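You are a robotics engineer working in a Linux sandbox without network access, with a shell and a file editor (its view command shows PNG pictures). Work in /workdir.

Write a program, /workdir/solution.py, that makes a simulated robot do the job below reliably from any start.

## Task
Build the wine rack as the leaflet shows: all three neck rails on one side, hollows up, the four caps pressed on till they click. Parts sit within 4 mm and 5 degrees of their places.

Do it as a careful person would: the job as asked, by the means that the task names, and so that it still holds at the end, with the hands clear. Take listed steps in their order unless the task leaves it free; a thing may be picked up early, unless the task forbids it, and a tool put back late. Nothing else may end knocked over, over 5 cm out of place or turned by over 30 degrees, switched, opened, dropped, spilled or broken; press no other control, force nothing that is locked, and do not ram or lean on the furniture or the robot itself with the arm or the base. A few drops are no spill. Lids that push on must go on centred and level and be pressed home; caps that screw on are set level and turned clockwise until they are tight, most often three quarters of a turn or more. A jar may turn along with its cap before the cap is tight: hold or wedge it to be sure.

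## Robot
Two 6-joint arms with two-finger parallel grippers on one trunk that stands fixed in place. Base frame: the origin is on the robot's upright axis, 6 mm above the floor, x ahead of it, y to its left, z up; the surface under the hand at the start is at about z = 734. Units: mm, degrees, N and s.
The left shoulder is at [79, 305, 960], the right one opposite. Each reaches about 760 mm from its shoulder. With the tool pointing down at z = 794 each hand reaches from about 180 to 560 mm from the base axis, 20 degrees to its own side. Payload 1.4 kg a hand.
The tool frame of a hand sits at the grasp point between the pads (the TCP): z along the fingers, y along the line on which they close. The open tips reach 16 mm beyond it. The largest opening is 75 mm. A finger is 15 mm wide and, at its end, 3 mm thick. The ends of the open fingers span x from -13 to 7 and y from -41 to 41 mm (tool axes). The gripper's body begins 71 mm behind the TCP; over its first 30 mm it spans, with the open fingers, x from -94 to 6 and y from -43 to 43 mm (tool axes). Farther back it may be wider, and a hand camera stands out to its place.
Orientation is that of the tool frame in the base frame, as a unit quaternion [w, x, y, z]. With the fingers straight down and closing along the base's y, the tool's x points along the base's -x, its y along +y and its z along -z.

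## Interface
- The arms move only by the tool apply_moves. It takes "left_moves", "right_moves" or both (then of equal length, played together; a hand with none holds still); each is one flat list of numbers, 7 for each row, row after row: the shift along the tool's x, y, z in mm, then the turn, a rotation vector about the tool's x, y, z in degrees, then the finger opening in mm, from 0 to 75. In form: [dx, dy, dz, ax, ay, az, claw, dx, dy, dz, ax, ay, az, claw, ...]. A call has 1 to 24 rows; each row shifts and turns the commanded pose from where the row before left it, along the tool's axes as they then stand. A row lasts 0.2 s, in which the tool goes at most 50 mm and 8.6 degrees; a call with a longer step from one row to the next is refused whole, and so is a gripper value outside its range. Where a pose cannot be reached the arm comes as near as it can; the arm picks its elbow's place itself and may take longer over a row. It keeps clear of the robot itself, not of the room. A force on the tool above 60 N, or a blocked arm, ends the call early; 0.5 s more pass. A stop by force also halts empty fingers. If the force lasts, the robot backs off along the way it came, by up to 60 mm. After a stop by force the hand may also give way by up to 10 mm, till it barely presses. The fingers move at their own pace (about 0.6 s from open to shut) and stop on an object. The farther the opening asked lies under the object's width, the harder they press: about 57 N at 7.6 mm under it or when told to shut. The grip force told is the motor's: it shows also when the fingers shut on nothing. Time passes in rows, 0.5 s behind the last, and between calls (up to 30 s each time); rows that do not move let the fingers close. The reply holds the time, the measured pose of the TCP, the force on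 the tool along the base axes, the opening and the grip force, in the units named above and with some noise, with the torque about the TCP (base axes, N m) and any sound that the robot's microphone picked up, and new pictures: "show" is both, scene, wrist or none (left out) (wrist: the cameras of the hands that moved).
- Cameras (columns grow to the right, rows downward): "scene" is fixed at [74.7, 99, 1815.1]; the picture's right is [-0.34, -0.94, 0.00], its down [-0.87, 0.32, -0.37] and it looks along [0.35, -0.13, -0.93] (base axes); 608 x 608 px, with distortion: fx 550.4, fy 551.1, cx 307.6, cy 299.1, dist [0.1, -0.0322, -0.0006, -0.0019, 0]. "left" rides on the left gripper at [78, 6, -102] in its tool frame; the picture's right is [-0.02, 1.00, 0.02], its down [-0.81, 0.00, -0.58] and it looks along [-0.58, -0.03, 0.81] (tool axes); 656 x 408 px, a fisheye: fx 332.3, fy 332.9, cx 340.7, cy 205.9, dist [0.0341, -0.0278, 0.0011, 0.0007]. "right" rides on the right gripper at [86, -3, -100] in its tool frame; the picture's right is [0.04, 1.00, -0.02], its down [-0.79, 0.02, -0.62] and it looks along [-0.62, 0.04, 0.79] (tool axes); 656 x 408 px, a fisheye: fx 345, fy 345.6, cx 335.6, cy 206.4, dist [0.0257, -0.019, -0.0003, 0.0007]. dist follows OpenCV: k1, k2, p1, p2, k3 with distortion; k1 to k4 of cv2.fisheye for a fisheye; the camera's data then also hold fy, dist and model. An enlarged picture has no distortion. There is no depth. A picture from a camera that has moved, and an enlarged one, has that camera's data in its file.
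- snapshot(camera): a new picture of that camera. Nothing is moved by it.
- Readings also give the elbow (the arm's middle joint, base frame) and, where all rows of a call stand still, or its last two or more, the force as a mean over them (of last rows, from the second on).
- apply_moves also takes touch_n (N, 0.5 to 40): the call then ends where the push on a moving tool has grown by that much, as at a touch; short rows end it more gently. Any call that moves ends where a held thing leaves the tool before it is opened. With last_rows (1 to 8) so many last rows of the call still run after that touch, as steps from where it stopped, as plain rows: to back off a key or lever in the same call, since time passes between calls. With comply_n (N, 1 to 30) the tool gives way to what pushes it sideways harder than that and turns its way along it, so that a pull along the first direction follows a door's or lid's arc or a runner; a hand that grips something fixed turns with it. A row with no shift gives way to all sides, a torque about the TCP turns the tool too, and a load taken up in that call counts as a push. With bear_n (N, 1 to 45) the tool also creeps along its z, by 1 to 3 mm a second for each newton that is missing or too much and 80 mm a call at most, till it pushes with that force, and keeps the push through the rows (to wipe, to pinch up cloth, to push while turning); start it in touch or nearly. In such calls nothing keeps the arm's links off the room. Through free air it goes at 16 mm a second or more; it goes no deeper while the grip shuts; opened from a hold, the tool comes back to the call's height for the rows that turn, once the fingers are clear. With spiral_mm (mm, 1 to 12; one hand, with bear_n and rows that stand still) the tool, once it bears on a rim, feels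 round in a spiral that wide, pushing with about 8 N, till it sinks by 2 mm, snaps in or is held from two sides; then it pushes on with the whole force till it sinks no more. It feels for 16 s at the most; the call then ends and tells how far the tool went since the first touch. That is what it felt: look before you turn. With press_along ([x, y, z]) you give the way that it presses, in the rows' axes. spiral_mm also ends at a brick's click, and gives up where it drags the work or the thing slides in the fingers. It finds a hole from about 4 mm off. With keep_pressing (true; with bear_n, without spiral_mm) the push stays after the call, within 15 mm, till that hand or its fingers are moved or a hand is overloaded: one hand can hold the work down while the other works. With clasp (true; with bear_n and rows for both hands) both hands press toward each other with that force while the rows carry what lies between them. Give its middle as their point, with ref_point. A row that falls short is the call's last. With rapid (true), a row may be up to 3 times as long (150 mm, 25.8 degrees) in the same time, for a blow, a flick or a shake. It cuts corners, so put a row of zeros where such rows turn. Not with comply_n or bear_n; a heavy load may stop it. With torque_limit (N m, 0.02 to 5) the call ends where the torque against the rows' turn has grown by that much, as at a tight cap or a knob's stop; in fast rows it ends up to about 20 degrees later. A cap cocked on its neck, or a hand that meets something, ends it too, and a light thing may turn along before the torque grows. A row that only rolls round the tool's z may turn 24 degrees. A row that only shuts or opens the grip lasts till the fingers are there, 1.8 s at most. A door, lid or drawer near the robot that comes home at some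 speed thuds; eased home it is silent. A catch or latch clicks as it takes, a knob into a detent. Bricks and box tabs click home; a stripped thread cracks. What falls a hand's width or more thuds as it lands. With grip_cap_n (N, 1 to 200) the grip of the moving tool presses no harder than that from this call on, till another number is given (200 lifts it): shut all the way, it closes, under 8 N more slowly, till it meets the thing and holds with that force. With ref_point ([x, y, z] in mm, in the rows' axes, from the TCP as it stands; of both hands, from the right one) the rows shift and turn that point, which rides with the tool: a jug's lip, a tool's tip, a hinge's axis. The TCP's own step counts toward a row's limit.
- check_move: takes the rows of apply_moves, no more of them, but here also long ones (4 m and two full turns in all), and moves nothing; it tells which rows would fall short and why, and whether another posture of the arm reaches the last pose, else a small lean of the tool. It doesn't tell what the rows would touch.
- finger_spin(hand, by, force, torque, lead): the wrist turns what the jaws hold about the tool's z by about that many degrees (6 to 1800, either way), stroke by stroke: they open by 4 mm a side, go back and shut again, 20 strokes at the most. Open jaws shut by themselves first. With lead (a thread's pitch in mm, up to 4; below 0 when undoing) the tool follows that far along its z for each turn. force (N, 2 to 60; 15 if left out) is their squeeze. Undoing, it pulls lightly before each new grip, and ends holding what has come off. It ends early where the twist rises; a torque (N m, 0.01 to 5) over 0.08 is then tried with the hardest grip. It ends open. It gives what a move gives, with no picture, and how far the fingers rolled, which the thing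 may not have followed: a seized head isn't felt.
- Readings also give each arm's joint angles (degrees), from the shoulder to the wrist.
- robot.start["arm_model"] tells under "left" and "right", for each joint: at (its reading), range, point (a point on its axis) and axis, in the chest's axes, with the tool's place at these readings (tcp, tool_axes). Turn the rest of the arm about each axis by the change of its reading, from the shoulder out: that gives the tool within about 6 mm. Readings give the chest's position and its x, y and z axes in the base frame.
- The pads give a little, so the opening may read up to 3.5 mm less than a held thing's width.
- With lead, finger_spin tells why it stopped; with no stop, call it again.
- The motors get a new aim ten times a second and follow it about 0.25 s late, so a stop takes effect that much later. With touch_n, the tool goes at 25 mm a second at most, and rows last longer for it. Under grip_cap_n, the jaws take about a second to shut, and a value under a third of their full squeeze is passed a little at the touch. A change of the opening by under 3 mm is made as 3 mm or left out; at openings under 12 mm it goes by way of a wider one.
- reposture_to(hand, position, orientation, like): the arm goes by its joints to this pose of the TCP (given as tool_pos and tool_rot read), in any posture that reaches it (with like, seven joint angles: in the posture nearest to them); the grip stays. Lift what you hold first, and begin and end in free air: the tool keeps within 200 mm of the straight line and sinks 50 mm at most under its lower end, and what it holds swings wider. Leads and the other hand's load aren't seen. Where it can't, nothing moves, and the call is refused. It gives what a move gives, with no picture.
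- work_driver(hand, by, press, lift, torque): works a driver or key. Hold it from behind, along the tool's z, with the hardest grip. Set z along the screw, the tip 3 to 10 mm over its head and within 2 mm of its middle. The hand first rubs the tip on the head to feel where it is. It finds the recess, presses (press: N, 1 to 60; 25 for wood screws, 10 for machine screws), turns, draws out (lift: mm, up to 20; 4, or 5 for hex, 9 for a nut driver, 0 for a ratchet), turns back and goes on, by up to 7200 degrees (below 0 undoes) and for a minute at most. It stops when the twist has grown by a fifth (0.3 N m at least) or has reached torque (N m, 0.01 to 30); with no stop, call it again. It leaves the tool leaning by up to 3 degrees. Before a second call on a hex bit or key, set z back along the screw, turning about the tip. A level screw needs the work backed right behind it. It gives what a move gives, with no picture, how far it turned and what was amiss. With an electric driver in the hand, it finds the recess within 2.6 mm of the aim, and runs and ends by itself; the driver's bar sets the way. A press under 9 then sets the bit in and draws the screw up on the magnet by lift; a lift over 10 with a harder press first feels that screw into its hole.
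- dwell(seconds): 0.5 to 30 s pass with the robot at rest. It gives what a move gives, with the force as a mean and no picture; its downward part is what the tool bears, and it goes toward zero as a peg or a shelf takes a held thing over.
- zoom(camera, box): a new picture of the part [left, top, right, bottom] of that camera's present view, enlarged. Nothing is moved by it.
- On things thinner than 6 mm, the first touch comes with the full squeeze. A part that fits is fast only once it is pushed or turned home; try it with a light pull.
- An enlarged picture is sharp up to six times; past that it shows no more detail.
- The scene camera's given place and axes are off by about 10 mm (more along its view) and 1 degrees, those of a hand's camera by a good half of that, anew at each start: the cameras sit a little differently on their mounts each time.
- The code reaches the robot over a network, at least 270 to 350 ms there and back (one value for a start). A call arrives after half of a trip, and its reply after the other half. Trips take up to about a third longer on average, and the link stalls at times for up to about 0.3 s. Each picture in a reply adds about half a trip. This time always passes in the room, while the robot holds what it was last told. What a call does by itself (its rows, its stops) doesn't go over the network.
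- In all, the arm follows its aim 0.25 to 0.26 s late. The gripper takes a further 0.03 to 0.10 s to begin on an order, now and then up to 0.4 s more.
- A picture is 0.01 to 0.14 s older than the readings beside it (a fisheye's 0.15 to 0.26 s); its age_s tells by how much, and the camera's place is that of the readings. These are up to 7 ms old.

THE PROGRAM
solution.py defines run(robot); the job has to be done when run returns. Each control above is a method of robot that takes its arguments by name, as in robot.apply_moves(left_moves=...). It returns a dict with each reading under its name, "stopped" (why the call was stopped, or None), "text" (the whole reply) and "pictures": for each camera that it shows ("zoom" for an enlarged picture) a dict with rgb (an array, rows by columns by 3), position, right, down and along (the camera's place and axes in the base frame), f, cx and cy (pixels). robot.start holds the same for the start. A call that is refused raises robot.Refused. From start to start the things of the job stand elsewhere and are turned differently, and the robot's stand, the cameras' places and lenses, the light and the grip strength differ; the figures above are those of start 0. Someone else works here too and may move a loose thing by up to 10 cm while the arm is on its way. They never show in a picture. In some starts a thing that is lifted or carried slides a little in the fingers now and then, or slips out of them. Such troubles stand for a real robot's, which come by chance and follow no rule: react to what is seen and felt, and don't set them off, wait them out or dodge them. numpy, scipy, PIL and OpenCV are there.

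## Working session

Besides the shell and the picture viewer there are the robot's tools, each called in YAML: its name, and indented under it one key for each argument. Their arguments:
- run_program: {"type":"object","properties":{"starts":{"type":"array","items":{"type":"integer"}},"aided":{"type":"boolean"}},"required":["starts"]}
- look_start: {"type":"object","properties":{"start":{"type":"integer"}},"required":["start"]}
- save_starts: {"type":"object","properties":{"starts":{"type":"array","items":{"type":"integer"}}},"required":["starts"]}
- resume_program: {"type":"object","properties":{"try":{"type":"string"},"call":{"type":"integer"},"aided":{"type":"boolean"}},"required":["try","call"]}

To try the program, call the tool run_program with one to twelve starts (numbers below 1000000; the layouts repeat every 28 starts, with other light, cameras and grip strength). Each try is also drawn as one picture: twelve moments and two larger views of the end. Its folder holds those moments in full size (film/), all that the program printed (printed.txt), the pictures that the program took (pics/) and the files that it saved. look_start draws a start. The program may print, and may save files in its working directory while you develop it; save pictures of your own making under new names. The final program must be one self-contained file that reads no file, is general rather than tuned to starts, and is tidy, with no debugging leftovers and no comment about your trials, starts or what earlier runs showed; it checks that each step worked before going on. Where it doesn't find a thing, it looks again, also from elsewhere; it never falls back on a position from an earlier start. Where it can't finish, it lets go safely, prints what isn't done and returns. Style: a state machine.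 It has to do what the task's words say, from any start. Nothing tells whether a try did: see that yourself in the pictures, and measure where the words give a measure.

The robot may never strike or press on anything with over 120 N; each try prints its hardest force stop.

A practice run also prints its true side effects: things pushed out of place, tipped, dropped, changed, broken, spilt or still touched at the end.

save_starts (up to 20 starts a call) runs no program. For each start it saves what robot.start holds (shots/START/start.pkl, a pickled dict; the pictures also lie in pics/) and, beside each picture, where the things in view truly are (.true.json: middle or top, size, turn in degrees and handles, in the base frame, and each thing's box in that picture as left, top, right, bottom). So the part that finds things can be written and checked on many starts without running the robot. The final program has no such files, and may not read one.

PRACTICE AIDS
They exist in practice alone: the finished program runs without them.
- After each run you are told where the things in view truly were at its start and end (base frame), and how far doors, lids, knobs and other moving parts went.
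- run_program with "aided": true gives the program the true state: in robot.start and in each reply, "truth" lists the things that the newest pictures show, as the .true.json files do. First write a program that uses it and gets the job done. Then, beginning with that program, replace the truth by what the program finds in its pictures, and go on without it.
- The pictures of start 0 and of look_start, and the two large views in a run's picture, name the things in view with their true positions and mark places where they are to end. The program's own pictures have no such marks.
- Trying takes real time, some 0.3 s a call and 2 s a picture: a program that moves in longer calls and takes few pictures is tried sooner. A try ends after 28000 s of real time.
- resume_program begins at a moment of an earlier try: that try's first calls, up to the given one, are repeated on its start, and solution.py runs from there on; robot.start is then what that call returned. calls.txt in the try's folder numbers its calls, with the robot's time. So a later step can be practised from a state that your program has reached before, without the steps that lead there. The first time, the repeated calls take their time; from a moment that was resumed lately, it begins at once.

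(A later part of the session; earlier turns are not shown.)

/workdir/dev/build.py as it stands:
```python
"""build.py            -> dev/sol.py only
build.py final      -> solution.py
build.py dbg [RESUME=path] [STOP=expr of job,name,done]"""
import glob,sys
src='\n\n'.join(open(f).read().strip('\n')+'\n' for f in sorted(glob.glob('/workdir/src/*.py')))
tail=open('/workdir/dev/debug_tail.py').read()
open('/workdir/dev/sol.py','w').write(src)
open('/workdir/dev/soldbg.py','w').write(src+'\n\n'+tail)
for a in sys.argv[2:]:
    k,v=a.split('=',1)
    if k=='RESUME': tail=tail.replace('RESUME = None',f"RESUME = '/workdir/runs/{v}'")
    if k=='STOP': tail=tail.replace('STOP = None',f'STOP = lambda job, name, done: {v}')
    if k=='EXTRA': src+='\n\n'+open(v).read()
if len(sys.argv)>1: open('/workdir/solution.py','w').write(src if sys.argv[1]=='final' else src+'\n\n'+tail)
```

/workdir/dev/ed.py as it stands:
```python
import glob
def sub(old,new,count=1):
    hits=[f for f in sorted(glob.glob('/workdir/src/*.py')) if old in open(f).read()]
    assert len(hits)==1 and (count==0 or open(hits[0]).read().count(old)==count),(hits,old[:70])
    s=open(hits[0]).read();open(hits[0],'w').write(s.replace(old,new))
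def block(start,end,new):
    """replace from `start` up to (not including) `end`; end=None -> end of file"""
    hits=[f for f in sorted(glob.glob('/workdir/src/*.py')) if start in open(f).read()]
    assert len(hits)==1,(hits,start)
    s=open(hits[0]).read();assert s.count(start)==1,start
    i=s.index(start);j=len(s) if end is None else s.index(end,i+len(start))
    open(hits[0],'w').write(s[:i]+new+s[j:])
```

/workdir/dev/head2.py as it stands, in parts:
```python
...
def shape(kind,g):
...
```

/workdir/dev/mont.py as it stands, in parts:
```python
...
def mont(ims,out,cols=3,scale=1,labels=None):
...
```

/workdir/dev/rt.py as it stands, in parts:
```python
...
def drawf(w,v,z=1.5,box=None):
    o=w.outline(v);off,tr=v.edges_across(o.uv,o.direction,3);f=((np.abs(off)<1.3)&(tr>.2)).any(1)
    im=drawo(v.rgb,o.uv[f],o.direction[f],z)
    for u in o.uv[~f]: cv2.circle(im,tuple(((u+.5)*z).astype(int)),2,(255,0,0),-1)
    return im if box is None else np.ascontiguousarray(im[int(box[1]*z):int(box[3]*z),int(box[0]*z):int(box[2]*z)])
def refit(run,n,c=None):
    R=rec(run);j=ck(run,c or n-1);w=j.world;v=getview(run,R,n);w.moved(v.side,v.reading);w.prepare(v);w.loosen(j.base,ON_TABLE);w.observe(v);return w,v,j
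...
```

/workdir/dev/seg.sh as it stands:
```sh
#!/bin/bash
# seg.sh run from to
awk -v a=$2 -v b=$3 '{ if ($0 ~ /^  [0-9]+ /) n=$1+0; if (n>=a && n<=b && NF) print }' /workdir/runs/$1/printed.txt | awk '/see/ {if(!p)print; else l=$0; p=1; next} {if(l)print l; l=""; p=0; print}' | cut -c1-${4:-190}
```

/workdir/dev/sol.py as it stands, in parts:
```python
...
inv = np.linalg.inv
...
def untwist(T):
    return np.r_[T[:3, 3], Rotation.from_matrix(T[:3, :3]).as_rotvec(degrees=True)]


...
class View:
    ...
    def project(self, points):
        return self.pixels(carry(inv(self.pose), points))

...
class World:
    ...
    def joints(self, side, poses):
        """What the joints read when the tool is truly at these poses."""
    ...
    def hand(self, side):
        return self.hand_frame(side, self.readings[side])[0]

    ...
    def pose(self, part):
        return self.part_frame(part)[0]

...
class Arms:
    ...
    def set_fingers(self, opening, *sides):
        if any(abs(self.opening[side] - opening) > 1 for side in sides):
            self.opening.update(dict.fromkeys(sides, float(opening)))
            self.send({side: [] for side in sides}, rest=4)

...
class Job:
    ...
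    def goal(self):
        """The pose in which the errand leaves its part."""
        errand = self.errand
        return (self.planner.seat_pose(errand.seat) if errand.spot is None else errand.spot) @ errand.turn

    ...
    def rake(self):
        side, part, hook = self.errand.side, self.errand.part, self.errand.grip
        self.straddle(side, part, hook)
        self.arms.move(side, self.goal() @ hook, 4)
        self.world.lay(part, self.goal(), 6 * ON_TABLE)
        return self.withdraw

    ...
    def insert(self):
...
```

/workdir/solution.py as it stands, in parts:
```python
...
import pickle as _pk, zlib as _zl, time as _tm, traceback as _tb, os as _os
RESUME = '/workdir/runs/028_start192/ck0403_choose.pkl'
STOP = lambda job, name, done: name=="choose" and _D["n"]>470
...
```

```bash
cd /workdir && python - <<'E'
import sys; sys.path.insert(0,'dev')
from ed import *
sub("""        side, part, hook = self.errand.side, self.errand.part, self.errand.grip
        self.arms.set_fingers(0, side)
""","""        side, part, hook = self.errand.side, self.errand.part, self.errand.grip
""")
E
python dev/build.py dbg RESUME=028_start192/ck0403_choose.pkl 'STOP=name=="choose" and _D["n"]>470'; ls runs/028_start192/ck* | tr '\n' ' ' | sed 's#runs/028_start192/##g'
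```

```text
ck0037_choose.pkl ck0041_grasp.pkl ck0051_set_down.pkl ck0058_choose.pkl ck0084_choose.pkl ck0091_grasp.pkl ck0105_set_down.pkl ck0112_choose.pkl ck0119_grasp.pkl ck0129_insert.pkl ck0147_choose.pkl ck0150_grasp.pkl ck0167_set_down.pkl ck0174_choose.pkl ck0177_grasp.pkl ck0188_insert.pkl ck0203_choose.pkl ck0210_grasp.pkl ck0220_insert.pkl ck0238_choose.pkl ck0241_grasp.pkl ck0251_insert.pkl ck0263_choose.pkl ck0265_grasp.pkl ck0276_insert.pkl ck0288_choose.pkl ck0291_grasp.pkl ck0303_insert.pkl ck0315_choose.pkl ck0321_grasp.pkl ck0331_insert.pkl ck0347_choose.pkl ck0350_grasp.pkl ck0360_insert.pkl ck0374_choose.pkl ck0380_grasp.pkl ck0391_insert.pkl ck0403_choose.pkl ck0406_recover.pkl ck0409_choose.pkl ck0409_search.pkl ck0415_choose.pkl ck0418_choose.pkl ck0418_search.pkl ck0424_choose.pkl ck0428_grasp.pkl ck0440_recover.pkl ck0446_set_down.pkl ck0453_choose.pkl ck0488_choose.pkl ck0495_choose.pkl ck0495_search.pkl ck0520_recover.pkl ck0522_choose.pkl ck0522_finish.pkl 
```

resume_program:
  try: "028_start192"
  call: 403

```text
start 192: the program ran to its end; ended at 1172 s after 79 calls; force stops 0; side effects: the hand isn't clear of rack post; picture: runs/030_start192/film.png
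truly, at the start (base frame, mm): wine rack base middle [483.0, 60.0, 770.0], turned 110.0 degrees; neck rail middle [318.0, 81.0, 748.0], turned -82.0 degrees; bottle rail middle [423.0, 348.0, 748.0], turned -84.0 degrees; rack upright middle [509.0, -132.0, 805.0], turned -134.0 degrees; rack upright middle [496.0, -209.0, 805.0], turned -138.0 degrees; rack upright middle [495.0, -250.0, 805.0], turned 147.0 degrees; rack upright middle [500.0, -304.0, 805.0], turned 76.0 degrees; neck rail middle [368.0, 453.0, 748.0], turned -88.0 degrees; bottle rail middle [540.0, 430.0, 748.0], turned -87.0 degrees; rack upright middle [561.0, -118.0, 805.0], turned 148.0 degrees; rack upright middle [579.0, -219.0, 805.0], turned -15.0 degrees; rack upright middle [582.0, -271.0, 805.0], turned -157.0 degrees; rack upright middle [561.0, -321.0, 805.0], turned -137.0 degrees; neck rail middle [494.0, 380.0, 748.0], turned -85.0 degrees; bottle rail middle [645.0, 413.0, 748.0], turned -105.0 degrees; side tie middle [344.0, -277.0, 737.0], turned -89.0 degrees
truly, at the end (base frame, mm): wine rack base middle [382.0, 37.0, 770.0], turned 107.0 degrees; neck rail middle [461.0, 61.0, 874.0], turned -73.0 degrees; bottle rail middle [304.0, 13.0, 874.0], turned 107.0 degrees; rack upright middle [495.0, -49.0, 850.0], turned -129.0 degrees; rack upright middle [270.0, 124.0, 850.0], turned -91.0 degrees; rack upright middle [427.0, 172.0, 850.0], turned -168.0 degrees; rack upright middle [337.0, -97.0, 850.0], turned 120.0 degrees; neck rail middle [368.0, 453.0, 748.0], turned -88.0 degrees; bottle rail middle [540.0, 430.0, 748.0], turned -87.0 degrees; rack upright middle [428.0, 172.0, 957.0], turned 173.0 degrees; rack upright middle [579.0, -219.0, 805.0], turned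 -15.0 degrees; rack upright middle [582.0, -271.0, 805.0], turned -157.0 degrees; rack upright middle [337.0, -98.0, 957.0], turned -93.0 degrees; neck rail middle [461.0, 61.0, 767.0], turned 107.0 degrees; bottle rail middle [303.0, 13.0, 767.0], turned 107.0 degrees; side tie middle [344.0, -277.0, 737.0], turned -89.0 degrees
```

```bash
cd /workdir && dev/seg.sh 030_start192 0 428 210; ls runs/030_start192/pics | head -30
```

```text
CHOOSE #403 done 9 t832 
REACH #403 done 9 t833 right cap cost 504 tilt -19 lean -50 at [6.4 20.0 23.6] from [764.6 -156.3 731.8] to spot [734.1 -189.4 731.8]
  404 r22 gap28.1 F[-2.1 0.7 -3.5] grip[26.0 -69.1 -379.3 -20.6 13.8 110.7] 
  405 r21 gap28.1 F[5.0 -2.7 1.9] grip[182.8 150.2 -563.0 -23.3 56.8 141.7] 
  406 r21 gap28.1 F[0.9 -0.7 1.1] grip[97.0 238.5 -713.3 21.5 -71.8 -145.7] 
  407 r4 gap0.0 F[0.3 0.0 0.3] grip[97.1 238.5 -713.3 21.5 -71.8 -145.7] 
  408 r24 gap0.0 F[2.8 -2.9 1.3] grip[272.0 242.0 -526.7 -30.0 46.9 112.2] 
  409 r24 gap0.0 F[-0.6 -0.4 0.8] grip[250.4 113.6 -223.1 -19.8 17.6 50.5] 
  410 r24 gap0.0 F[-2.5 -1.0 1.7] grip[0.6 -19.4 -52.7 -0.1 -0.2 0.3] 
  411 r2 gap0.0 F[-1.3 -0.4 1.6] grip[0.6 -19.4 -52.7 -0.1 -0.2 0.3] 
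    see base(0,0.80)[-0.4 0.1 -0.3 0.0 0.0 -0.1] cap(84,0.93)[-0.9 -1.6 -0.4 -0.0 0.0 -0.1] low: s1.0295
RAKE #411 done 9 t857 
  412 r4 gap0.0 F[-8.7 -2.9 3.1] grip[0.3 -14.8 -35.6 0.3 0.1 -0.1] 
  413 r2 gap0.0 F[-5.7 -1.5 2.1] grip[0.6 -14.7 -35.7 0.3 0.1 -0.1] 
    see base(0,0.80)[-0.4 -0.2 0.0 -0.0 0.0 -0.0] cap(91,0.98)[0.4 -0.9 0.0 0.0 -0.0 -0.1] low: s1.0295
  414 r3 gap0.0 F[-9.9 -3.1 3.2] grip[0.1 -11.2 -29.6 0.2 0.2 -0.2] 
  415 r4 gap0.0 F[-9.0 -2.5 3.2] grip[0.3 -5.8 -16.9 -0.1 0.1 -0.0] 
  416 r4 gap0.0 F[-9.7 -3.2 3.3] grip[1.4 -4.5 -2.2 -0.1 0.2 0.1] 
  417 r3 gap0.0 F[0.0 0.6 -0.1] grip[-0.8 3.0 1.3 -0.4 -0.6 0.0] 
  418 r3 gap0.0 F[8.8 3.3 -3.7] grip[-0.9 0.7 0.0 0.1 -0.3 0.0] 
  419 r3 gap0.0 F[-5.0 -1.5 1.6] grip[0.3 -3.0 -0.8 0.2 0.3 -0.1] 
  420 r3 gap0.0 F[10.6 3.6 -4.4] grip[-0.3 2.2 0.3 -0.2 0.2 -0.0] 
  421 r3 gap0.0 F[4.3 1.4 -2.4] grip[1.0 -1.4 0.0 0.2 -0.1 -0.1] 
  422 r14 gap0.0 F[6.7 2.8 -2.5] grip[17.2 22.8 -29.8 1.0 0.5 -0.1] 
WITHDRAW #422 done 9 t872 
  423 r5 gap0.0 F[5.2 1.1 -3.8] grip[-1.4 -7.6 -25.2 -0.3 -0.0 0.0] 
  424 r2 gap0.0 F[2.5 0.4 -2.2] grip[-1.4 -7.5 -25.1 -0.3 -0.1 -0.1] 
    see base(0,0.80)[0.4 0.1 0.1 -0.0 -0.0 0.1] cap(88,0.98)[10.9 16.2 0.0 0.0 -0.0 0.6] low: s1.0295
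CHOOSE #424 done 9 t876 
REACH #424 done 9 t880 right cap cost 17 tilt 40 lean -24 at [-9.3 -3.6 23.4] from [745.7 -174.5 731.8] to spot [488.4 -461.8 731.8]
  425 r4 gap43.1 F[-0.3 -0.2 -1.3] grip[-18.3 4.8 -17.2 12.5 18.5 -64.3] 
  426 r13 gap43.1 F[-6.0 -1.6 0.9] grip[-4.6 -35.5 -44.6 9.2 9.1 -39.0] 
  427 r13 gap43.1 F[-4.6 -0.1 0.2] grip[-1.1 -10.8 -50.8 0.1 -0.0 -0.6] 
  428 r2 gap43.1 F[-5.7 -0.3 0.9] grip[-1.2 -10.7 -50.8 0.0 -0.1 -0.6] 
    see base(266,0.70)[-1.1 1.1 -0.6 -0.0 0.0 -0.0] cap(81,0.98)[-0.1 -2.1 -0.4 -0.0 -0.0 -0.0] low: s1.0295
    see base(265,0.69)[-0.1 1.3 -0.6 -0.0 0.0 -0.0] cap(81,0.98)[-0.1 -2.1 -0.5 -0.0 -0.0 -0.0] low: s1.0295
GRASP #428 done 9 t890 
453_right.json
453_right.png
462_right.json
462_right.png
464_right.json
464_right.png
475_right.json
475_right.png
479_right.json
479_right.png
481_right.json
481_right.png
491_right.json
491_right.png
495_right.json
495_right.png
502_right.json
502_right.png
506_right.json
506_right.png
516_right.json
516_right.png
520_right.json
520_right.png
523_right.json
523_right.png
531_right.json
531_right.png
535_right.json
535_right.png
```

```bash
cd /workdir && dev/seg.sh 030_start192 429 456 150 | grep -v '    see'; python dev/build.py dbg RESUME=028_start184/ck0127_choose.pkl 'STOP=name=="choose" and _D["n"]>165'; ls runs/028_start184/ck01[0-5]*
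```

```text
  429 r4 gap43.1 F[-9.2 -1.0 1.8] grip[-1.3 -7.3 -36.1 0.1 -0.1 0.1] 
  430 r2 gap43.1 F[-6.4 -0.9 1.4] grip[-1.0 -7.5 -36.3 0.2 -0.1 0.1] 
  431 r3 gap43.1 F[-9.1 -1.4 1.7] grip[0.4 -5.9 -29.8 -0.1 0.2 0.4] 
  432 r4 gap43.1 F[-1.9 -0.8 1.4] grip[-0.5 -3.7 -18.2 -0.0 -0.1 0.1] 
  433 r4 gap43.1 F[-10.2 -1.5 2.2] grip[-3.6 -1.7 -1.7 -0.0 -0.2 -0.1] 
  434 r4 gap35.1 F[-8.5 -1.5 1.5] grip[-3.2 -2.0 -1.7 -0.0 0.1 -0.3] 
  435 r3 gap35.1 F[4.1 0.3 0.7] grip[1.4 0.9 -0.2 -0.3 0.0 0.0] 
  436 r3 gap35.1 F[-2.1 -0.7 1.1] grip[-0.6 -0.0 0.2 0.0 0.1 0.1] 
  437 r4 gap25.3 F[3.8 0.3 1.7] grip[-1.8 -1.5 0.3 0.4 -0.2 -0.1] 
  438 r4 gap25.3 F[-3.3 -0.3 -0.4] goal[-244.1 297.4 10.0 3.9 -25.8 78.5] 
  439 r2 gap25.3 F[-2.9 -0.6 -0.4] goal[-244.1 297.4 10.0 3.9 -25.8 78.5] 
CARRY #439 done 9 t905 
  440 r19 gap25.3 F[-4.8 0.6 -0.4] goal[-75.9 213.4 41.5 -2.5 -13.2 44.6] 
  441 r18 gap25.1 F[4.9 -1.7 -3.1] goal[23.6 71.3 61.4 -1.5 -2.8 11.6] 
  442 r18 gap25.1 F[-0.9 -0.3 0.3] goal[-0.2 -0.5 11.8 0.1 -0.1 0.3] 
  443 r2 gap25.1 F[-0.2 -0.5 0.4] goal[-0.3 -0.6 11.8 0.1 -0.1 0.3] 
SET_DOWN #443 done 9 t924 
  444 r5 gap25.1 F[-0.1 -0.3 2.0] goal[-0.3 0.0 6.6 -0.2 0.1 0.1] 
  445 r4 gap25.1 F[-1.5 0.4 3.5] goal[0.1 -0.2 4.1 -0.1 -0.0 0.1] 
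  446 r4 gap25.1 F[-7.9 3.1 15.2] goal[2.2 2.4 2.4 0.8 -0.6 0.0] 
RELEASE #446 done 9 t930 
  447 r4 gap25.1 F[2.5 0.0 -1.8] goal[3.7 2.6 4.5 1.2 -0.6 -0.1] 
  448 r4 gap43.1 F[-0.0 0.8 -1.2] goal[3.3 1.4 3.2 0.7 -0.7 0.2] 
WITHDRAW #448 done 9 t933 
  449 r5 gap43.1 F[1.7 -0.3 -3.8] grip[2.6 -14.4 -23.1 -16.2 -3.7 16.9] 
  450 r2 gap43.1 F[0.9 0.1 -2.7] grip[2.6 -14.0 -23.1 -16.2 -3.7 16.8] 
CHOOSE #450 done 9 t935 
REACH #450 done 9 t936 right upper upright cost 1 tilt 20 lean 0 at [-5.0 0.0 96.1] from [561.8 -322.0 740.1] to seat [337.8 -97.6 892.4]
  451 r4 gap28.1 F[1.3 -0.4 -2.2] grip[112.4 -128.5 24.5 14.4 -28.1 19.7] 
  452 r21 gap28.1 F[-5.1 0.1 -0.3] grip[31.8 -51.0 -30.2 2.8 -5.5 3.9] 
  453 r20 gap28.1 F[-6.9 -0.3 -1.0] grip[-17.1 -0.2 -48.0 -0.1 -0.0 -0.5] 
  454 r2 gap28.1 F[-4.6 -0.1 -0.7] grip[-17.0 -0.2 -48.0 -0.1 -0.0 -0.5] 
GRASP #454 done 9 t945 
  455 r4 gap28.1 F[-2.6 -0.3 0.4] grip[-11.5 -0.3 -35.0 -0.1 0.0 -0.2] 
  456 r6 gap28.1 F[-0.1 -0.3 1.8] grip[-1.9 0.6 -4.6 -0.2 0.0 0.2] 
runs/028_start184/ck0101_choose.pkl
runs/028_start184/ck0104_grasp.pkl
runs/028_start184/ck0113_insert.pkl
runs/028_start184/ck0127_choose.pkl
runs/028_start184/ck0128_recover.pkl
runs/028_start184/ck0131_choose.pkl
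runs/028_start184/ck0131_search.pkl
runs/028_start184/ck0143_choose.pkl
runs/028_start184/ck0149_grasp.pkl
```

resume_program:
  try: "028_start184"
  call: 127

```text
start 184: the program ran to its end; ended at 453 s after 48 calls; force stops 0; side effects: the hand isn't clear of rack post; picture: runs/031_start184/film.png
truly, at the start (base frame, mm): wine rack base middle [371.0, 195.0, 787.0], turned 174.0 degrees; neck rail middle [422.0, 505.0, 766.0], turned 96.0 degrees; bottle rail middle [242.0, 516.0, 766.0], turned 88.0 degrees; rack upright middle [347.0, -62.0, 821.0], turned -119.0 degrees; rack upright middle [347.0, -122.0, 821.0], turned -125.0 degrees; rack upright middle [346.0, -182.0, 821.0], turned -171.0 degrees; rack upright middle [339.0, -224.0, 821.0], turned -99.0 degrees; neck rail middle [310.0, 472.0, 766.0], turned -85.0 degrees; bottle rail middle [482.0, 445.0, 766.0], turned -92.0 degrees; rack upright middle [419.0, -82.0, 821.0], turned -34.0 degrees; rack upright middle [407.0, -138.0, 821.0], turned -141.0 degrees; rack upright middle [395.0, -171.0, 821.0], turned -178.0 degrees; rack upright middle [411.0, -224.0, 821.0], turned 5.0 degrees; neck rail middle [363.0, 496.0, 766.0], turned -86.0 degrees; bottle rail middle [555.0, 480.0, 766.0], turned -102.0 degrees; side tie middle [178.0, -109.0, 755.0], turned -94.0 degrees
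truly, at the end (base frame, mm): wine rack base middle [372.0, 168.0, 787.0], turned 141.0 degrees; neck rail middle [422.0, 505.0, 766.0], turned 96.0 degrees; bottle rail middle [242.0, 516.0, 766.0], turned 88.0 degrees; rack upright middle [347.0, -62.0, 821.0], turned -119.0 degrees; rack upright middle [347.0, -122.0, 821.0], turned -125.0 degrees; rack upright middle [346.0, -182.0, 821.0], turned -171.0 degrees; rack upright middle [234.0, 175.0, 866.0], turned -42.0 degrees; neck rail middle [422.0, 231.0, 784.0], turned 141.0 degrees; bottle rail middle [321.0, 105.0, 784.0], turned 141.0 degrees; rack upright middle [419.0, -82.0, 821.0], turned -34.0 degrees; rack upright middle [407.0, -138.0, 821.0], turned -141.0 degrees; rack upright middle [395.0, -171.0, 821.0], turned -178.0 degrees; rack upright middle [411.0, -224.0, 821.0], turned 5.0 degrees; neck rail middle [363.0, 496.0, 766.0], turned -86.0 degrees; bottle rail middle [555.0, 480.0, 766.0], turned -102.0 degrees; side tie middle [213.0, -112.0, 755.0], turned -95.0 degrees
```

```bash
cd /workdir; dev/seg.sh 031_start184 0 156 180 | grep -v '    see'
```

```text
CHOOSE #127 done 2 t236 
REACH #127 done 2 t239 left side tie cost 500 tilt 17 lean -30 at [5.5 13.5 19.5] from [178.0 -109.3 749.9] to spot [222.8 -112.7 749.9]
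  128 l21 gap38.6 F[-4.0 -0.6 -3.0] grip[326.5 12.9 -334.7 -38.6 -11.5 -85.9] 
  129 l20 gap38.6 F[1.1 0.3 0.6] grip[409.7 -136.1 -347.8 -37.8 -27.0 -123.0] 
  130 l4 gap0.0 F[0.2 -0.3 -0.1] grip[409.7 -136.1 -347.8 -37.9 -26.9 -123.0] 
  131 l18 gap0.0 F[0.4 0.8 1.7] grip[300.4 6.5 -352.3 -30.5 -19.3 -77.5] 
  132 l18 gap0.0 F[-5.0 3.2 -1.0] grip[116.3 60.0 -231.6 -16.3 -9.5 -34.0] 
  133 l18 gap0.0 F[-2.2 3.0 0.7] grip[2.0 -10.7 -49.5 -0.3 0.0 -0.6] 
  134 l2 gap0.0 F[-1.8 2.9 0.8] grip[2.0 -10.7 -49.5 -0.3 0.0 -0.6] 
RAKE #134 done 2 t258 
  135 l4 gap0.0 F[1.4 -1.4 -0.8] grip[-0.1 -8.2 -36.2 0.1 0.1 0.1] 
  136 l2 gap0.0 F[1.9 -2.4 -0.5] grip[-0.0 -8.0 -36.3 0.1 0.1 0.1] 
  137 l3 gap0.0 F[0.4 0.8 1.8] grip[-0.1 -7.9 -31.7 -0.1 -0.1 0.2] 
  138 l3 gap0.0 F[1.2 -0.6 1.1] grip[0.3 -7.9 -29.9 -0.1 -0.1 0.2] 
  139 l4 gap0.0 F[0.3 0.3 0.6] grip[1.4 -4.5 -17.1 0.3 0.3 -0.2] 
  140 l4 gap0.0 F[-1.9 4.2 1.2] grip[-2.4 -1.7 -3.2 0.2 -0.3 -0.2] 
  141 l3 gap0.0 F[-0.4 1.3 1.3] grip[-0.6 -0.6 -0.3 0.2 -0.1 0.1] 
  142 l14 gap0.0 F[-3.6 3.7 2.0] grip[-9.0 35.6 -21.5 0.2 -0.1 -0.3] 
WITHDRAW #142 done 2 t271 
  143 l5 gap0.0 F[3.1 -4.5 -1.7] grip[-1.0 -7.2 -23.5 0.0 -0.1 0.0] 
  144 l2 gap0.0 F[2.1 -3.5 -1.1] grip[-1.0 -7.2 -23.5 0.0 -0.1 0.0] 
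CHOOSE #144 done 2 t274 
REACH #144 done 2 t276 right lower upright cost 1 tilt 20 lean 0 at [-5.0 0.0 93.7] from [339.6 -224.4 758.3] to seat [234.1 175.2 802.0]
  145 l21 gap0.0 F[5.8 -1.9 -0.4] 
  146 l20 gap0.0 F[4.5 0.2 1.4] 
  147 l20 gap0.0 F[1.8 0.8 1.8] 
  148 r19 gap27.7 F[0.1 -0.5 2.2] grip[18.7 -136.9 -114.0 7.8 7.0 25.4] 
  149 r19 gap27.7 F[0.5 0.1 1.4] grip[-15.9 1.0 -45.8 -0.2 0.4 -0.2] 
  150 r2 gap27.7 F[0.6 -0.1 1.1] grip[-15.9 1.0 -45.8 -0.2 0.4 -0.2] 
GRASP #150 done 2 t294 
  151 r4 gap27.7 F[-0.3 -0.1 1.6] grip[-12.6 -0.5 -33.1 0.2 0.0 0.1] 
  152 r6 gap27.7 F[0.1 -0.5 1.7] grip[-1.4 -0.0 -5.3 -0.1 -0.2 0.3] 
  153 r3 gap27.7 F[-0.1 -1.0 1.5] grip[0.1 0.3 -0.4 0.0 0.2 -0.3] 
  154 r4 gap10.9 F[-2.0 -0.7 0.2] grip[-0.3 -0.2 -0.2 0.0 0.2 -0.2] 
  155 r4 gap10.9 F[0.2 0.4 -2.3] goal[-301.0 -284.8 -34.2 -0.2 0.0 -57.0] 
  156 r2 gap10.9 F[0.3 0.4 -2.1] goal[-301.0 -284.8 -34.2 -0.2 0.0 -57.0] 
```

```bash
cd /workdir && dev/seg.sh 028_start183 195 262 170
```

```text
  195 l17 gap38.6 F[4.5 1.4 2.1] 
  196 l17 gap38.6 F[2.0 0.8 1.3] 
  197 r4 gap28.9 F[0.6 -0.2 0.0] grip[237.4 201.0 -360.7 38.1 20.8 121.2] 
  198 r23 gap28.9 F[-3.5 2.2 -1.4] grip[156.1 6.7 -240.4 20.3 12.8 54.4] 
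  199 r22 gap28.9 F[-4.6 -0.3 -0.3] grip[-27.0 0.3 -40.5 0.1 0.4 0.2] 
  200 r2 gap28.9 F[-3.3 -0.2 -0.1] grip[-27.0 0.3 -40.5 0.1 0.4 0.2] 
    see base(854,0.88)[1.0 1.0 0.4 0.0 -0.1 0.1] lower upright(268,0.95)[-0.5 0.6 0.1 0.0 0.0 0.1] low: s1.0432
GRASP #200 done 2 t665 
  201 r4 gap28.9 F[-0.1 -0.1 1.8] grip[-20.9 -1.0 -31.2 0.3 0.1 -0.1] 
  202 r3 gap28.9 F[-3.4 0.0 0.2] grip[-19.8 -0.0 -29.2 -0.2 0.1 0.0] 
  203 r6 gap28.9 F[-1.7 -0.0 1.3] grip[-3.4 -0.5 -4.9 0.0 -0.3 -0.0] 
  204 r3 gap28.9 F[1.2 -0.1 1.4] grip[0.9 0.3 0.4 -0.0 -0.3 -0.0] 
  205 r4 gap11.6 F[-1.3 -0.3 0.9] grip[0.3 0.1 0.7 -0.0 -0.3 -0.0] 
  206 r4 gap11.6 F[0.4 0.4 -2.3] goal[40.9 -170.9 -37.2 -0.1 0.0 22.6] 
  207 r2 gap11.6 F[0.2 -0.2 -1.7] goal[40.9 -170.9 -37.2 -0.1 0.0 22.6] 
    see base(785,0.89)[0.3 0.0 0.3 -0.1 0.0 0.1] lower upright(172,0.94)[1.3 2.0 -0.1 1.3 -0.9 -0.0] low: s1.0433
  208 r8 gap11.6 F[0.5 0.1 -2.6] goal[42.7 -168.0 -5.9 1.3 -0.4 22.6] 
CARRY #208 done 2 t679 
  209 r14 gap11.6 F[-2.5 -1.8 -2.6] goal[3.1 -63.4 62.1 -1.3 0.4 5.6] 
  210 r13 gap11.6 F[-5.4 -3.3 -0.9] goal[-1.3 -4.2 33.8 -0.3 0.2 0.0] 
  211 r2 gap11.6 F[-4.0 -2.7 -1.1] goal[-1.2 -4.2 33.8 -0.3 0.1 0.0] 
    see base(640,0.91)[1.6 0.0 -0.4 -0.0 0.0 0.2] lower upright(307,0.98)[-1.1 -2.1 0.1 -1.2 0.7 -0.0] low: s1.0433
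INSERT #211 done 2 t689 
  212 r3 gap11.6 F[5.7 2.9 -0.2] goal[1.2 -0.4 30.6 -0.1 0.2 -0.1] 
  213 r3 gap11.6 F[4.5 1.4 0.4] goal[0.1 0.4 28.4 -0.1 0.1 0.0] 
  214 r2 gap11.6 F[4.3 2.1 -0.1] goal[0.1 0.5 28.4 -0.1 0.1 0.1] 
    see base(631,0.93)[0.8 -0.0 0.4 -0.0 -0.1 0.2] lower upright(307,0.98)[-0.1 -0.1 -0.0 -0.1 0.1 -0.0] low: s1.0432
  215 r3 gap11.6 F[5.6 2.5 0.3] goal[-0.1 -0.5 27.0 0.1 -0.4 -0.2] 
  216 r5 gap11.6 F[-4.8 -2.5 2.4] goal[1.0 -0.1 22.5 0.2 -0.4 -0.0] 
  217 r6 gap11.6 F[-1.8 -1.2 16.7] goal[1.5 -0.1 19.7 0.7 -0.6 -0.1] 
TROUBLE the lower upright does not go on ['insert']
Trouble: the lower upright does not go on.
RECOVER #217 done 2 t702 
  218 l3 gap38.6 F[1.7 0.4 1.1] 
  219 r4 gap11.6 F[2.0 1.5 1.4] goal[1.8 -1.2 18.1 0.7 -0.8 -0.1] 
  220 r7 gap11.6 F[-2.7 -1.1 -1.7] goal[2.8 -1.0 34.2 0.7 -0.6 -0.0] 
  221 r2 gap11.6 F[-1.2 -0.6 -1.4] goal[2.5 -0.7 34.3 0.7 -0.6 0.0] 
    see base(616,0.96)[-1.3 -0.4 0.2 -0.0 -0.0 -0.2] lower upright(309,0.98)[-0.5 -0.9 0.0 -0.6 0.4 -0.0] low: s1.0432
CARRY #221 done 2 t712 
  222 r5 gap11.6 F[-4.7 -2.2 -1.1] goal[2.6 -1.9 35.1 -0.2 -0.1 0.0] 
  223 r2 gap11.6 F[-3.8 -1.8 -0.9] goal[2.6 -1.9 35.1 -0.2 -0.1 -0.0] 
    see base(619,0.90)[-0.5 0.5 -0.2 0.0 0.0 -0.1] lower upright(309,0.98)[0.0 0.1 -0.0 -0.1 0.1 -0.0] low: s1.0432
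INSERT #223 done 2 t716 
  224 r3 gap11.6 F[4.6 2.2 0.4] goal[-1.0 -1.6 29.9 -0.3 0.1 -0.1] 
  225 r3 gap11.6 F[0.6 -0.3 1.1] goal[-0.1 0.1 29.7 0.0 -0.1 -0.1] 
  226 r3 gap11.6 F[0.1 -0.4 1.2] goal[0.2 -0.1 28.6 0.0 -0.1 -0.1] 
  227 r2 gap11.6 F[-0.2 -0.2 0.8] goal[0.3 -0.1 28.6 0.0 -0.1 -0.1] 
    see base(632,0.95)[2.1 0.4 -0.2 -0.0 -0.0 0.3] lower upright(310,0.98)[-0.1 -0.1 0.0 -0.0 0.0 -0.0] low: s1.0433
  228 r3 gap11.6 F[5.3 2.0 0.4] goal[-2.0 -2.2 25.3 0.3 0.2 -0.0] 
  229 r3 gap11.6 F[-0.8 -1.0 -2.1] goal[-1.8 -2.9 26.8 0.0 0.0 0.4] 
  230 r5 gap11.6 F[1.7 0.1 9.9] goal[-2.4 -2.9 23.8 -0.0 0.1 0.0] 
TROUBLE the lower upright does not go on ['insert']
Trouble: the lower upright does not go on.
RECOVER #230 done 2 t729 
  231 l3 gap38.6 F[2.0 0.6 1.1] 
  232 r3 gap11.6 F[1.2 0.6 1.9] goal[-0.2 -2.0 22.7 0.2 -0.1 -0.1] 
  233 r6 gap11.6 F[2.6 1.5 -1.7] goal[-0.0 -4.5 31.5 -0.1 0.2 -0.2] 
  234 r4 gap11.6 F[0.0 0.5 -2.3] goal[-0.4 -4.4 35.2 -0.1 0.2 -0.2] 
  235 r2 gap11.6 F[0.5 0.6 -1.9] goal[-0.5 -4.3 35.2 -0.1 0.2 -0.2] 
    see base(616,0.97)[-1.3 -1.1 0.5 -0.0 -0.0 -0.1] lower upright(310,0.95)[-0.0 -0.1 -0.0 -0.1 0.1 -0.0] low: s1.0432
CARRY #235 done 2 t740 
  236 r5 gap11.6 F[-4.7 -2.0 -1.1] goal[1.3 -3.4 34.5 -0.2 0.0 -0.1] 
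  237 r2 gap11.6 F[-3.9 -1.7 -0.9] goal[1.4 -3.5 34.5 -0.2 0.0 -0.1] 
    see base(614,0.96)[-0.4 1.0 -0.2 0.0 0.0 -0.1] lower upright(310,0.90)[0.0 0.1 -0.0 0.1 -0.0 -0.0] low: s1.0432
INSERT #237 done 2 t744 
  238 r3 gap11.6 F[-0.2 -0.5 1.3] goal[-0.9 0.3 33.7 -0.1 0.1 0.2] 
  239 r3 gap11.6 F[-0.2 -0.2 1.9] goal[-0.1 -0.0 27.9 -0.2 0.2 0.1] 
  240 r2 gap11.6 F[0.0 -0.5 1.1] goal[-0.0 -0.1 27.9 -0.2 0.2 0.1] 
    see base(628,0.95)[1.6 0.1 -0.4 0.0 0.0 0.2] lower upright(310,0.98)[-0.0 -0.0 0.0 0.0 -0.0 -0.0] low: s1.0433
  241 r3 gap11.6 F[-1.5 -1.7 0.5] goal[0.6 0.9 25.8 0.0 -0.0 -0.0] 
  242 r3 gap11.6 F[-0.9 -0.8 -0.1] goal[2.3 2.9 26.9 0.3 -0.1 0.0] 
  243 r3 gap11.6 F[2.3 0.6 1.1] goal[1.1 3.0 25.9 0.2 -0.0 0.0] 
  244 r3 gap11.6 F[3.7 1.6 -0.7] goal[0.7 2.0 25.4 0.1 0.1 0.0] 
  245 r3 gap11.6 F[-3.4 -2.2 -0.8] goal[1.4 2.3 27.3 -0.1 -0.3 0.0] 
  246 r6 gap11.6 F[2.9 1.4 7.7] goal[1.0 0.5 22.1 -0.3 -0.1 -0.1] 
TROUBLE the lower upright does not go on ['insert']
Trouble: the lower upright does not go on.
RECOVER #246 done 2 t761 
  247 l3 gap38.6 F[1.5 0.8 0.8] 
  248 r3 gap11.6 F[2.6 1.7 1.4] goal[0.9 -1.2 20.4 -0.2 -0.0 -0.1] 
  249 r6 gap11.6 F[0.9 0.8 -2.2] goal[1.9 0.1 33.8 -0.2 -0.0 -0.1] 
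  250 r2 gap11.6 F[0.7 0.3 -1.8] goal[1.8 0.2 33.8 -0.2 -0.0 -0.1] 
    see base(623,0.94)[-1.0 -0.7 0.5 -0.0 -0.0 0.0] lower upright(310,0.96)[-0.1 -0.1 -0.0 -0.1 0.1 -0.0] low: s1.0433
CARRY #250 done 2 t772 
  251 r22 gap11.6 F[4.0 0.1 0.0] goal[-156.7 72.4 53.7 -10.3 1.5 30.2] 
  252 r22 gap11.6 F[2.0 0.0 0.3] goal[1.4 -1.5 8.5 -0.2 -0.0 0.1] 
  253 r2 gap11.6 F[1.6 -0.1 0.1] goal[1.4 -1.5 8.5 -0.2 -0.0 0.1] 
    see base(0,0.80)[-0.3 0.4 0.2 -0.0 0.0 -0.0] lower upright(310,0.98)[0.0 0.0 0.0 0.0 -0.0 0.0] low: s1.0434
SET_DOWN #253 done 2 t789 
  254 r3 gap11.6 F[-1.4 -0.2 1.7] goal[-0.9 -0.5 6.5 -0.3 0.1 0.0] 
  255 r4 gap11.6 F[-2.0 1.1 1.6] goal[0.5 0.4 3.2 0.1 -0.1 -0.1] 
  256 r4 gap11.6 F[-1.7 0.6 8.6] goal[0.4 1.3 -0.1 0.2 -0.0 0.0] 
RELEASE #256 done 2 t795 
  257 r3 gap11.6 F[-2.5 2.0 11.8] goal[1.6 1.1 -0.4 0.3 -0.2 -0.1] 
  258 r4 gap28.5 F[-0.8 1.1 2.9] goal[1.1 -0.3 -2.7 -0.1 0.1 -0.2] 
WITHDRAW #258 done 2 t798 
  259 r5 gap28.5 F[0.4 -0.5 -2.5] grip[-14.4 0.2 -18.3 -0.1 -0.2 -0.0] 
  260 r2 gap28.5 F[0.6 -0.2 -1.9] grip[-14.4 0.1 -18.3 -0.0 -0.2 -0.0] 
    see base(0,0.80)[0.6 0.2 -0.1 0.1 0.0 0.1] lower upright(523,0.95)[-0.3 1.7 0.3 -0.0 -0.0 0.1] low: s1.0434
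CHOOSE #260 done 2 t801 
REACH #260 done 2 t803 right lower upright cost 1 tilt 25 lean 0 at [-5.1 0.0 96.9] from [476.8 -249.2 743.6] to seat [524.0 -23.7 789.2]
  261 r18 gap28.5 F[-1.2 -1.0 -0.2] grip[5.7 -85.5 -84.2 3.2 -5.3 6.5] 
  262 r17 gap28.5 F[-2.7 -0.9 -0.2] grip[-19.4 -0.9 -44.6 0.1 0.2 -0.2] 
```

```bash
cd /workdir && cat dev/rt.py | head -80
```

```text
# tools for runs made with the debug tail
from tools import *
import glob,soldbg,sol
from PIL import Image
np.set_printoptions(suppress=True,precision=2,linewidth=200,floatmode='maxprec')
def rec(run):
    st,R=pickle.load(open(f'/workdir/runs/{run}/rec.pkl','rb'));return {r[0]:r for r in R}
def ck(run,n):
    f=[f for f in sorted(glob.glob(f'/workdir/runs/{run}/ck*.pkl')) if int(f.split('/ck')[1][:4])<=n][-1]
    class U(pickle.Unpickler):
        def persistent_load(s,name): return getattr(sol,name)
    job=Job.__new__(Job);job.__dict__=U(open(f,'rb')).load()
    job.planner.room=Room.__new__(Room);job.planner.room.__dict__=pickle.loads(soldbg._zl.decompress(open(f'/workdir/runs/{run}/room.pkl','rb').read()))
    return job
def getview(run,R,n,off=0):
    r=R[n][3];side=list(r['pictures'])[0]
    fs=sorted(glob.glob(f'/workdir/runs/{run}/pics/*.png'),key=lambda f:int(f.split('/')[-1].split('_')[0]));ks=[k for k in R if R[k][3]['pictures']]
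    f=fs[ks.index(n)-len(ks)];assert side in f
    return View(side,{**r['pictures'][side],'rgb':np.array(Image.open(f).convert('RGB'))},r)
def show(run,ns,z=1.2,cols=2,off=0):
    R=rec(run);ims=[]
    for n in ns:
        n,c=n if isinstance(n,tuple) else (n,n)
        w=ck(run,c).world;v=getview(run,R,n,off);w.readings[v.side]=v.reading;w.prepare(v);ims.append(draw(w,v,z))
    mont(ims,'/workdir/v/a.png',cols,1,ns)
def raw(f):
    class U(pickle.Unpickler):
        def persistent_load(s,name): return getattr(sol,name)
    return U(open(f,'rb')).load()
def cks(run,state): return [(int(f.split('/ck')[1][:4]),f) for f in sorted(glob.glob(f'/workdir/runs/{run}/ck*_{state}.pkl'))]
def runs(p): return [r.split('/')[-1] for r in sorted(glob.glob(f'/workdir/runs/{p}*'))]
def drawf(w,v,z=1.5,box=None):
    o=w.outline(v);off,tr=v.edges_across(o.uv,o.direction,3);f=((np.abs(off)<1.3)&(tr>.2)).any(1)
    im=drawo(v.rgb,o.uv[f],o.direction[f],z)
    for u in o.uv[~f]: cv2.circle(im,tuple(((u+.5)*z).astype(int)),2,(255,0,0),-1)
    return im if box is None else np.ascontiguousarray(im[int(box[1]*z):int(box[3]*z),int(box[0]*z):int(box[2]*z)])
def refit(run,n,c=None):
    R=rec(run);j=ck(run,c or n-1);w=j.world;v=getview(run,R,n);w.moved(v.side,v.reading);w.prepare(v);w.loosen(j.base,ON_TABLE);w.observe(v);return w,v,j
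def resurvey(run):
    st,R=pickle.load(open(f'/workdir/runs/{run}/rec.pkl','rb'));R={r[0]:r for r in R}
    w=World({s:read_pose(st,s) for s in SIDES});V=[getview(run,R,n) for n in R if n<=37 and R[n][3]['pictures']]
    calibrate_cameras(w,V);base=find_base(w,V)
    if not base: return None,None,R
    room=find_parts(w,V)
    for v in V: w.observe(v)
    for s in SIDES: w.moved(s,read_pose(R[37][3],s))
    return w,room,R
def gauge(w,run):
    T,s=truth(int(run.split('start')[1]))
    P=np.array([places_of(w,k).mean(0) for k in (RAILS,('base',),UPRIGHTS)]);Q=np.array([np.mean([t[:2,3] for k,t in T if k in ks],0) for ks in (RAILS,('base',),UPRIGHTS)])
    p,q=(P-P.mean(0))@[1,1j],(Q-Q.mean(0))@[1,1j];a=np.degrees(np.angle((q*p.conj()).sum()))
    return np.r_[Q.mean(0)-P.mean(0),T[0][1][2,3]+.8-w.table,a]
```

```bash
cd /workdir/dev && cat > t54.py <<'E'
from rt import *
run='028_start183'
ims=[]
for n,c in((214,211),(227,223)):
    w,v,j=refit(run,n,c)
    p=v.project(j.goal()[:3,3][None])[0];print(p, untwist(inv(j.goal())@w.pose(j.errand.part)),w.joints('right',w.hand('right')[None]))
    box=(max(0,p[0]-110),max(0,p[1]-130),p[0]+110,p[1]+50)
    ims.append(drawf(w,v,3.5,box))
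    ims.append(cv2.resize(v.rgb[int(box[1]):int(box[3]),int(box[0]):int(box[2])],ims[-1].shape[1::-1],interpolation=cv2.INTER_CUBIC))
mont(ims,'/workdir/v/a.png',2,1)
Image.fromarray(drawf(w,v,2)).save('/workdir/v/b.png')
E
python t54.py
```

```text
[363.37  14.34] [ 0.55 -0.48 28.08 -0.24  0.19 -0.12] [[29.63 36.98 74.65 32.4  -5.57 -2.6 ]]
[367.57  12.57] [ 1.98 -1.89 28.92 -0.03 -0.07 -0.42] [[29.4  35.55 77.35 29.94 -5.48 -2.52]]
```

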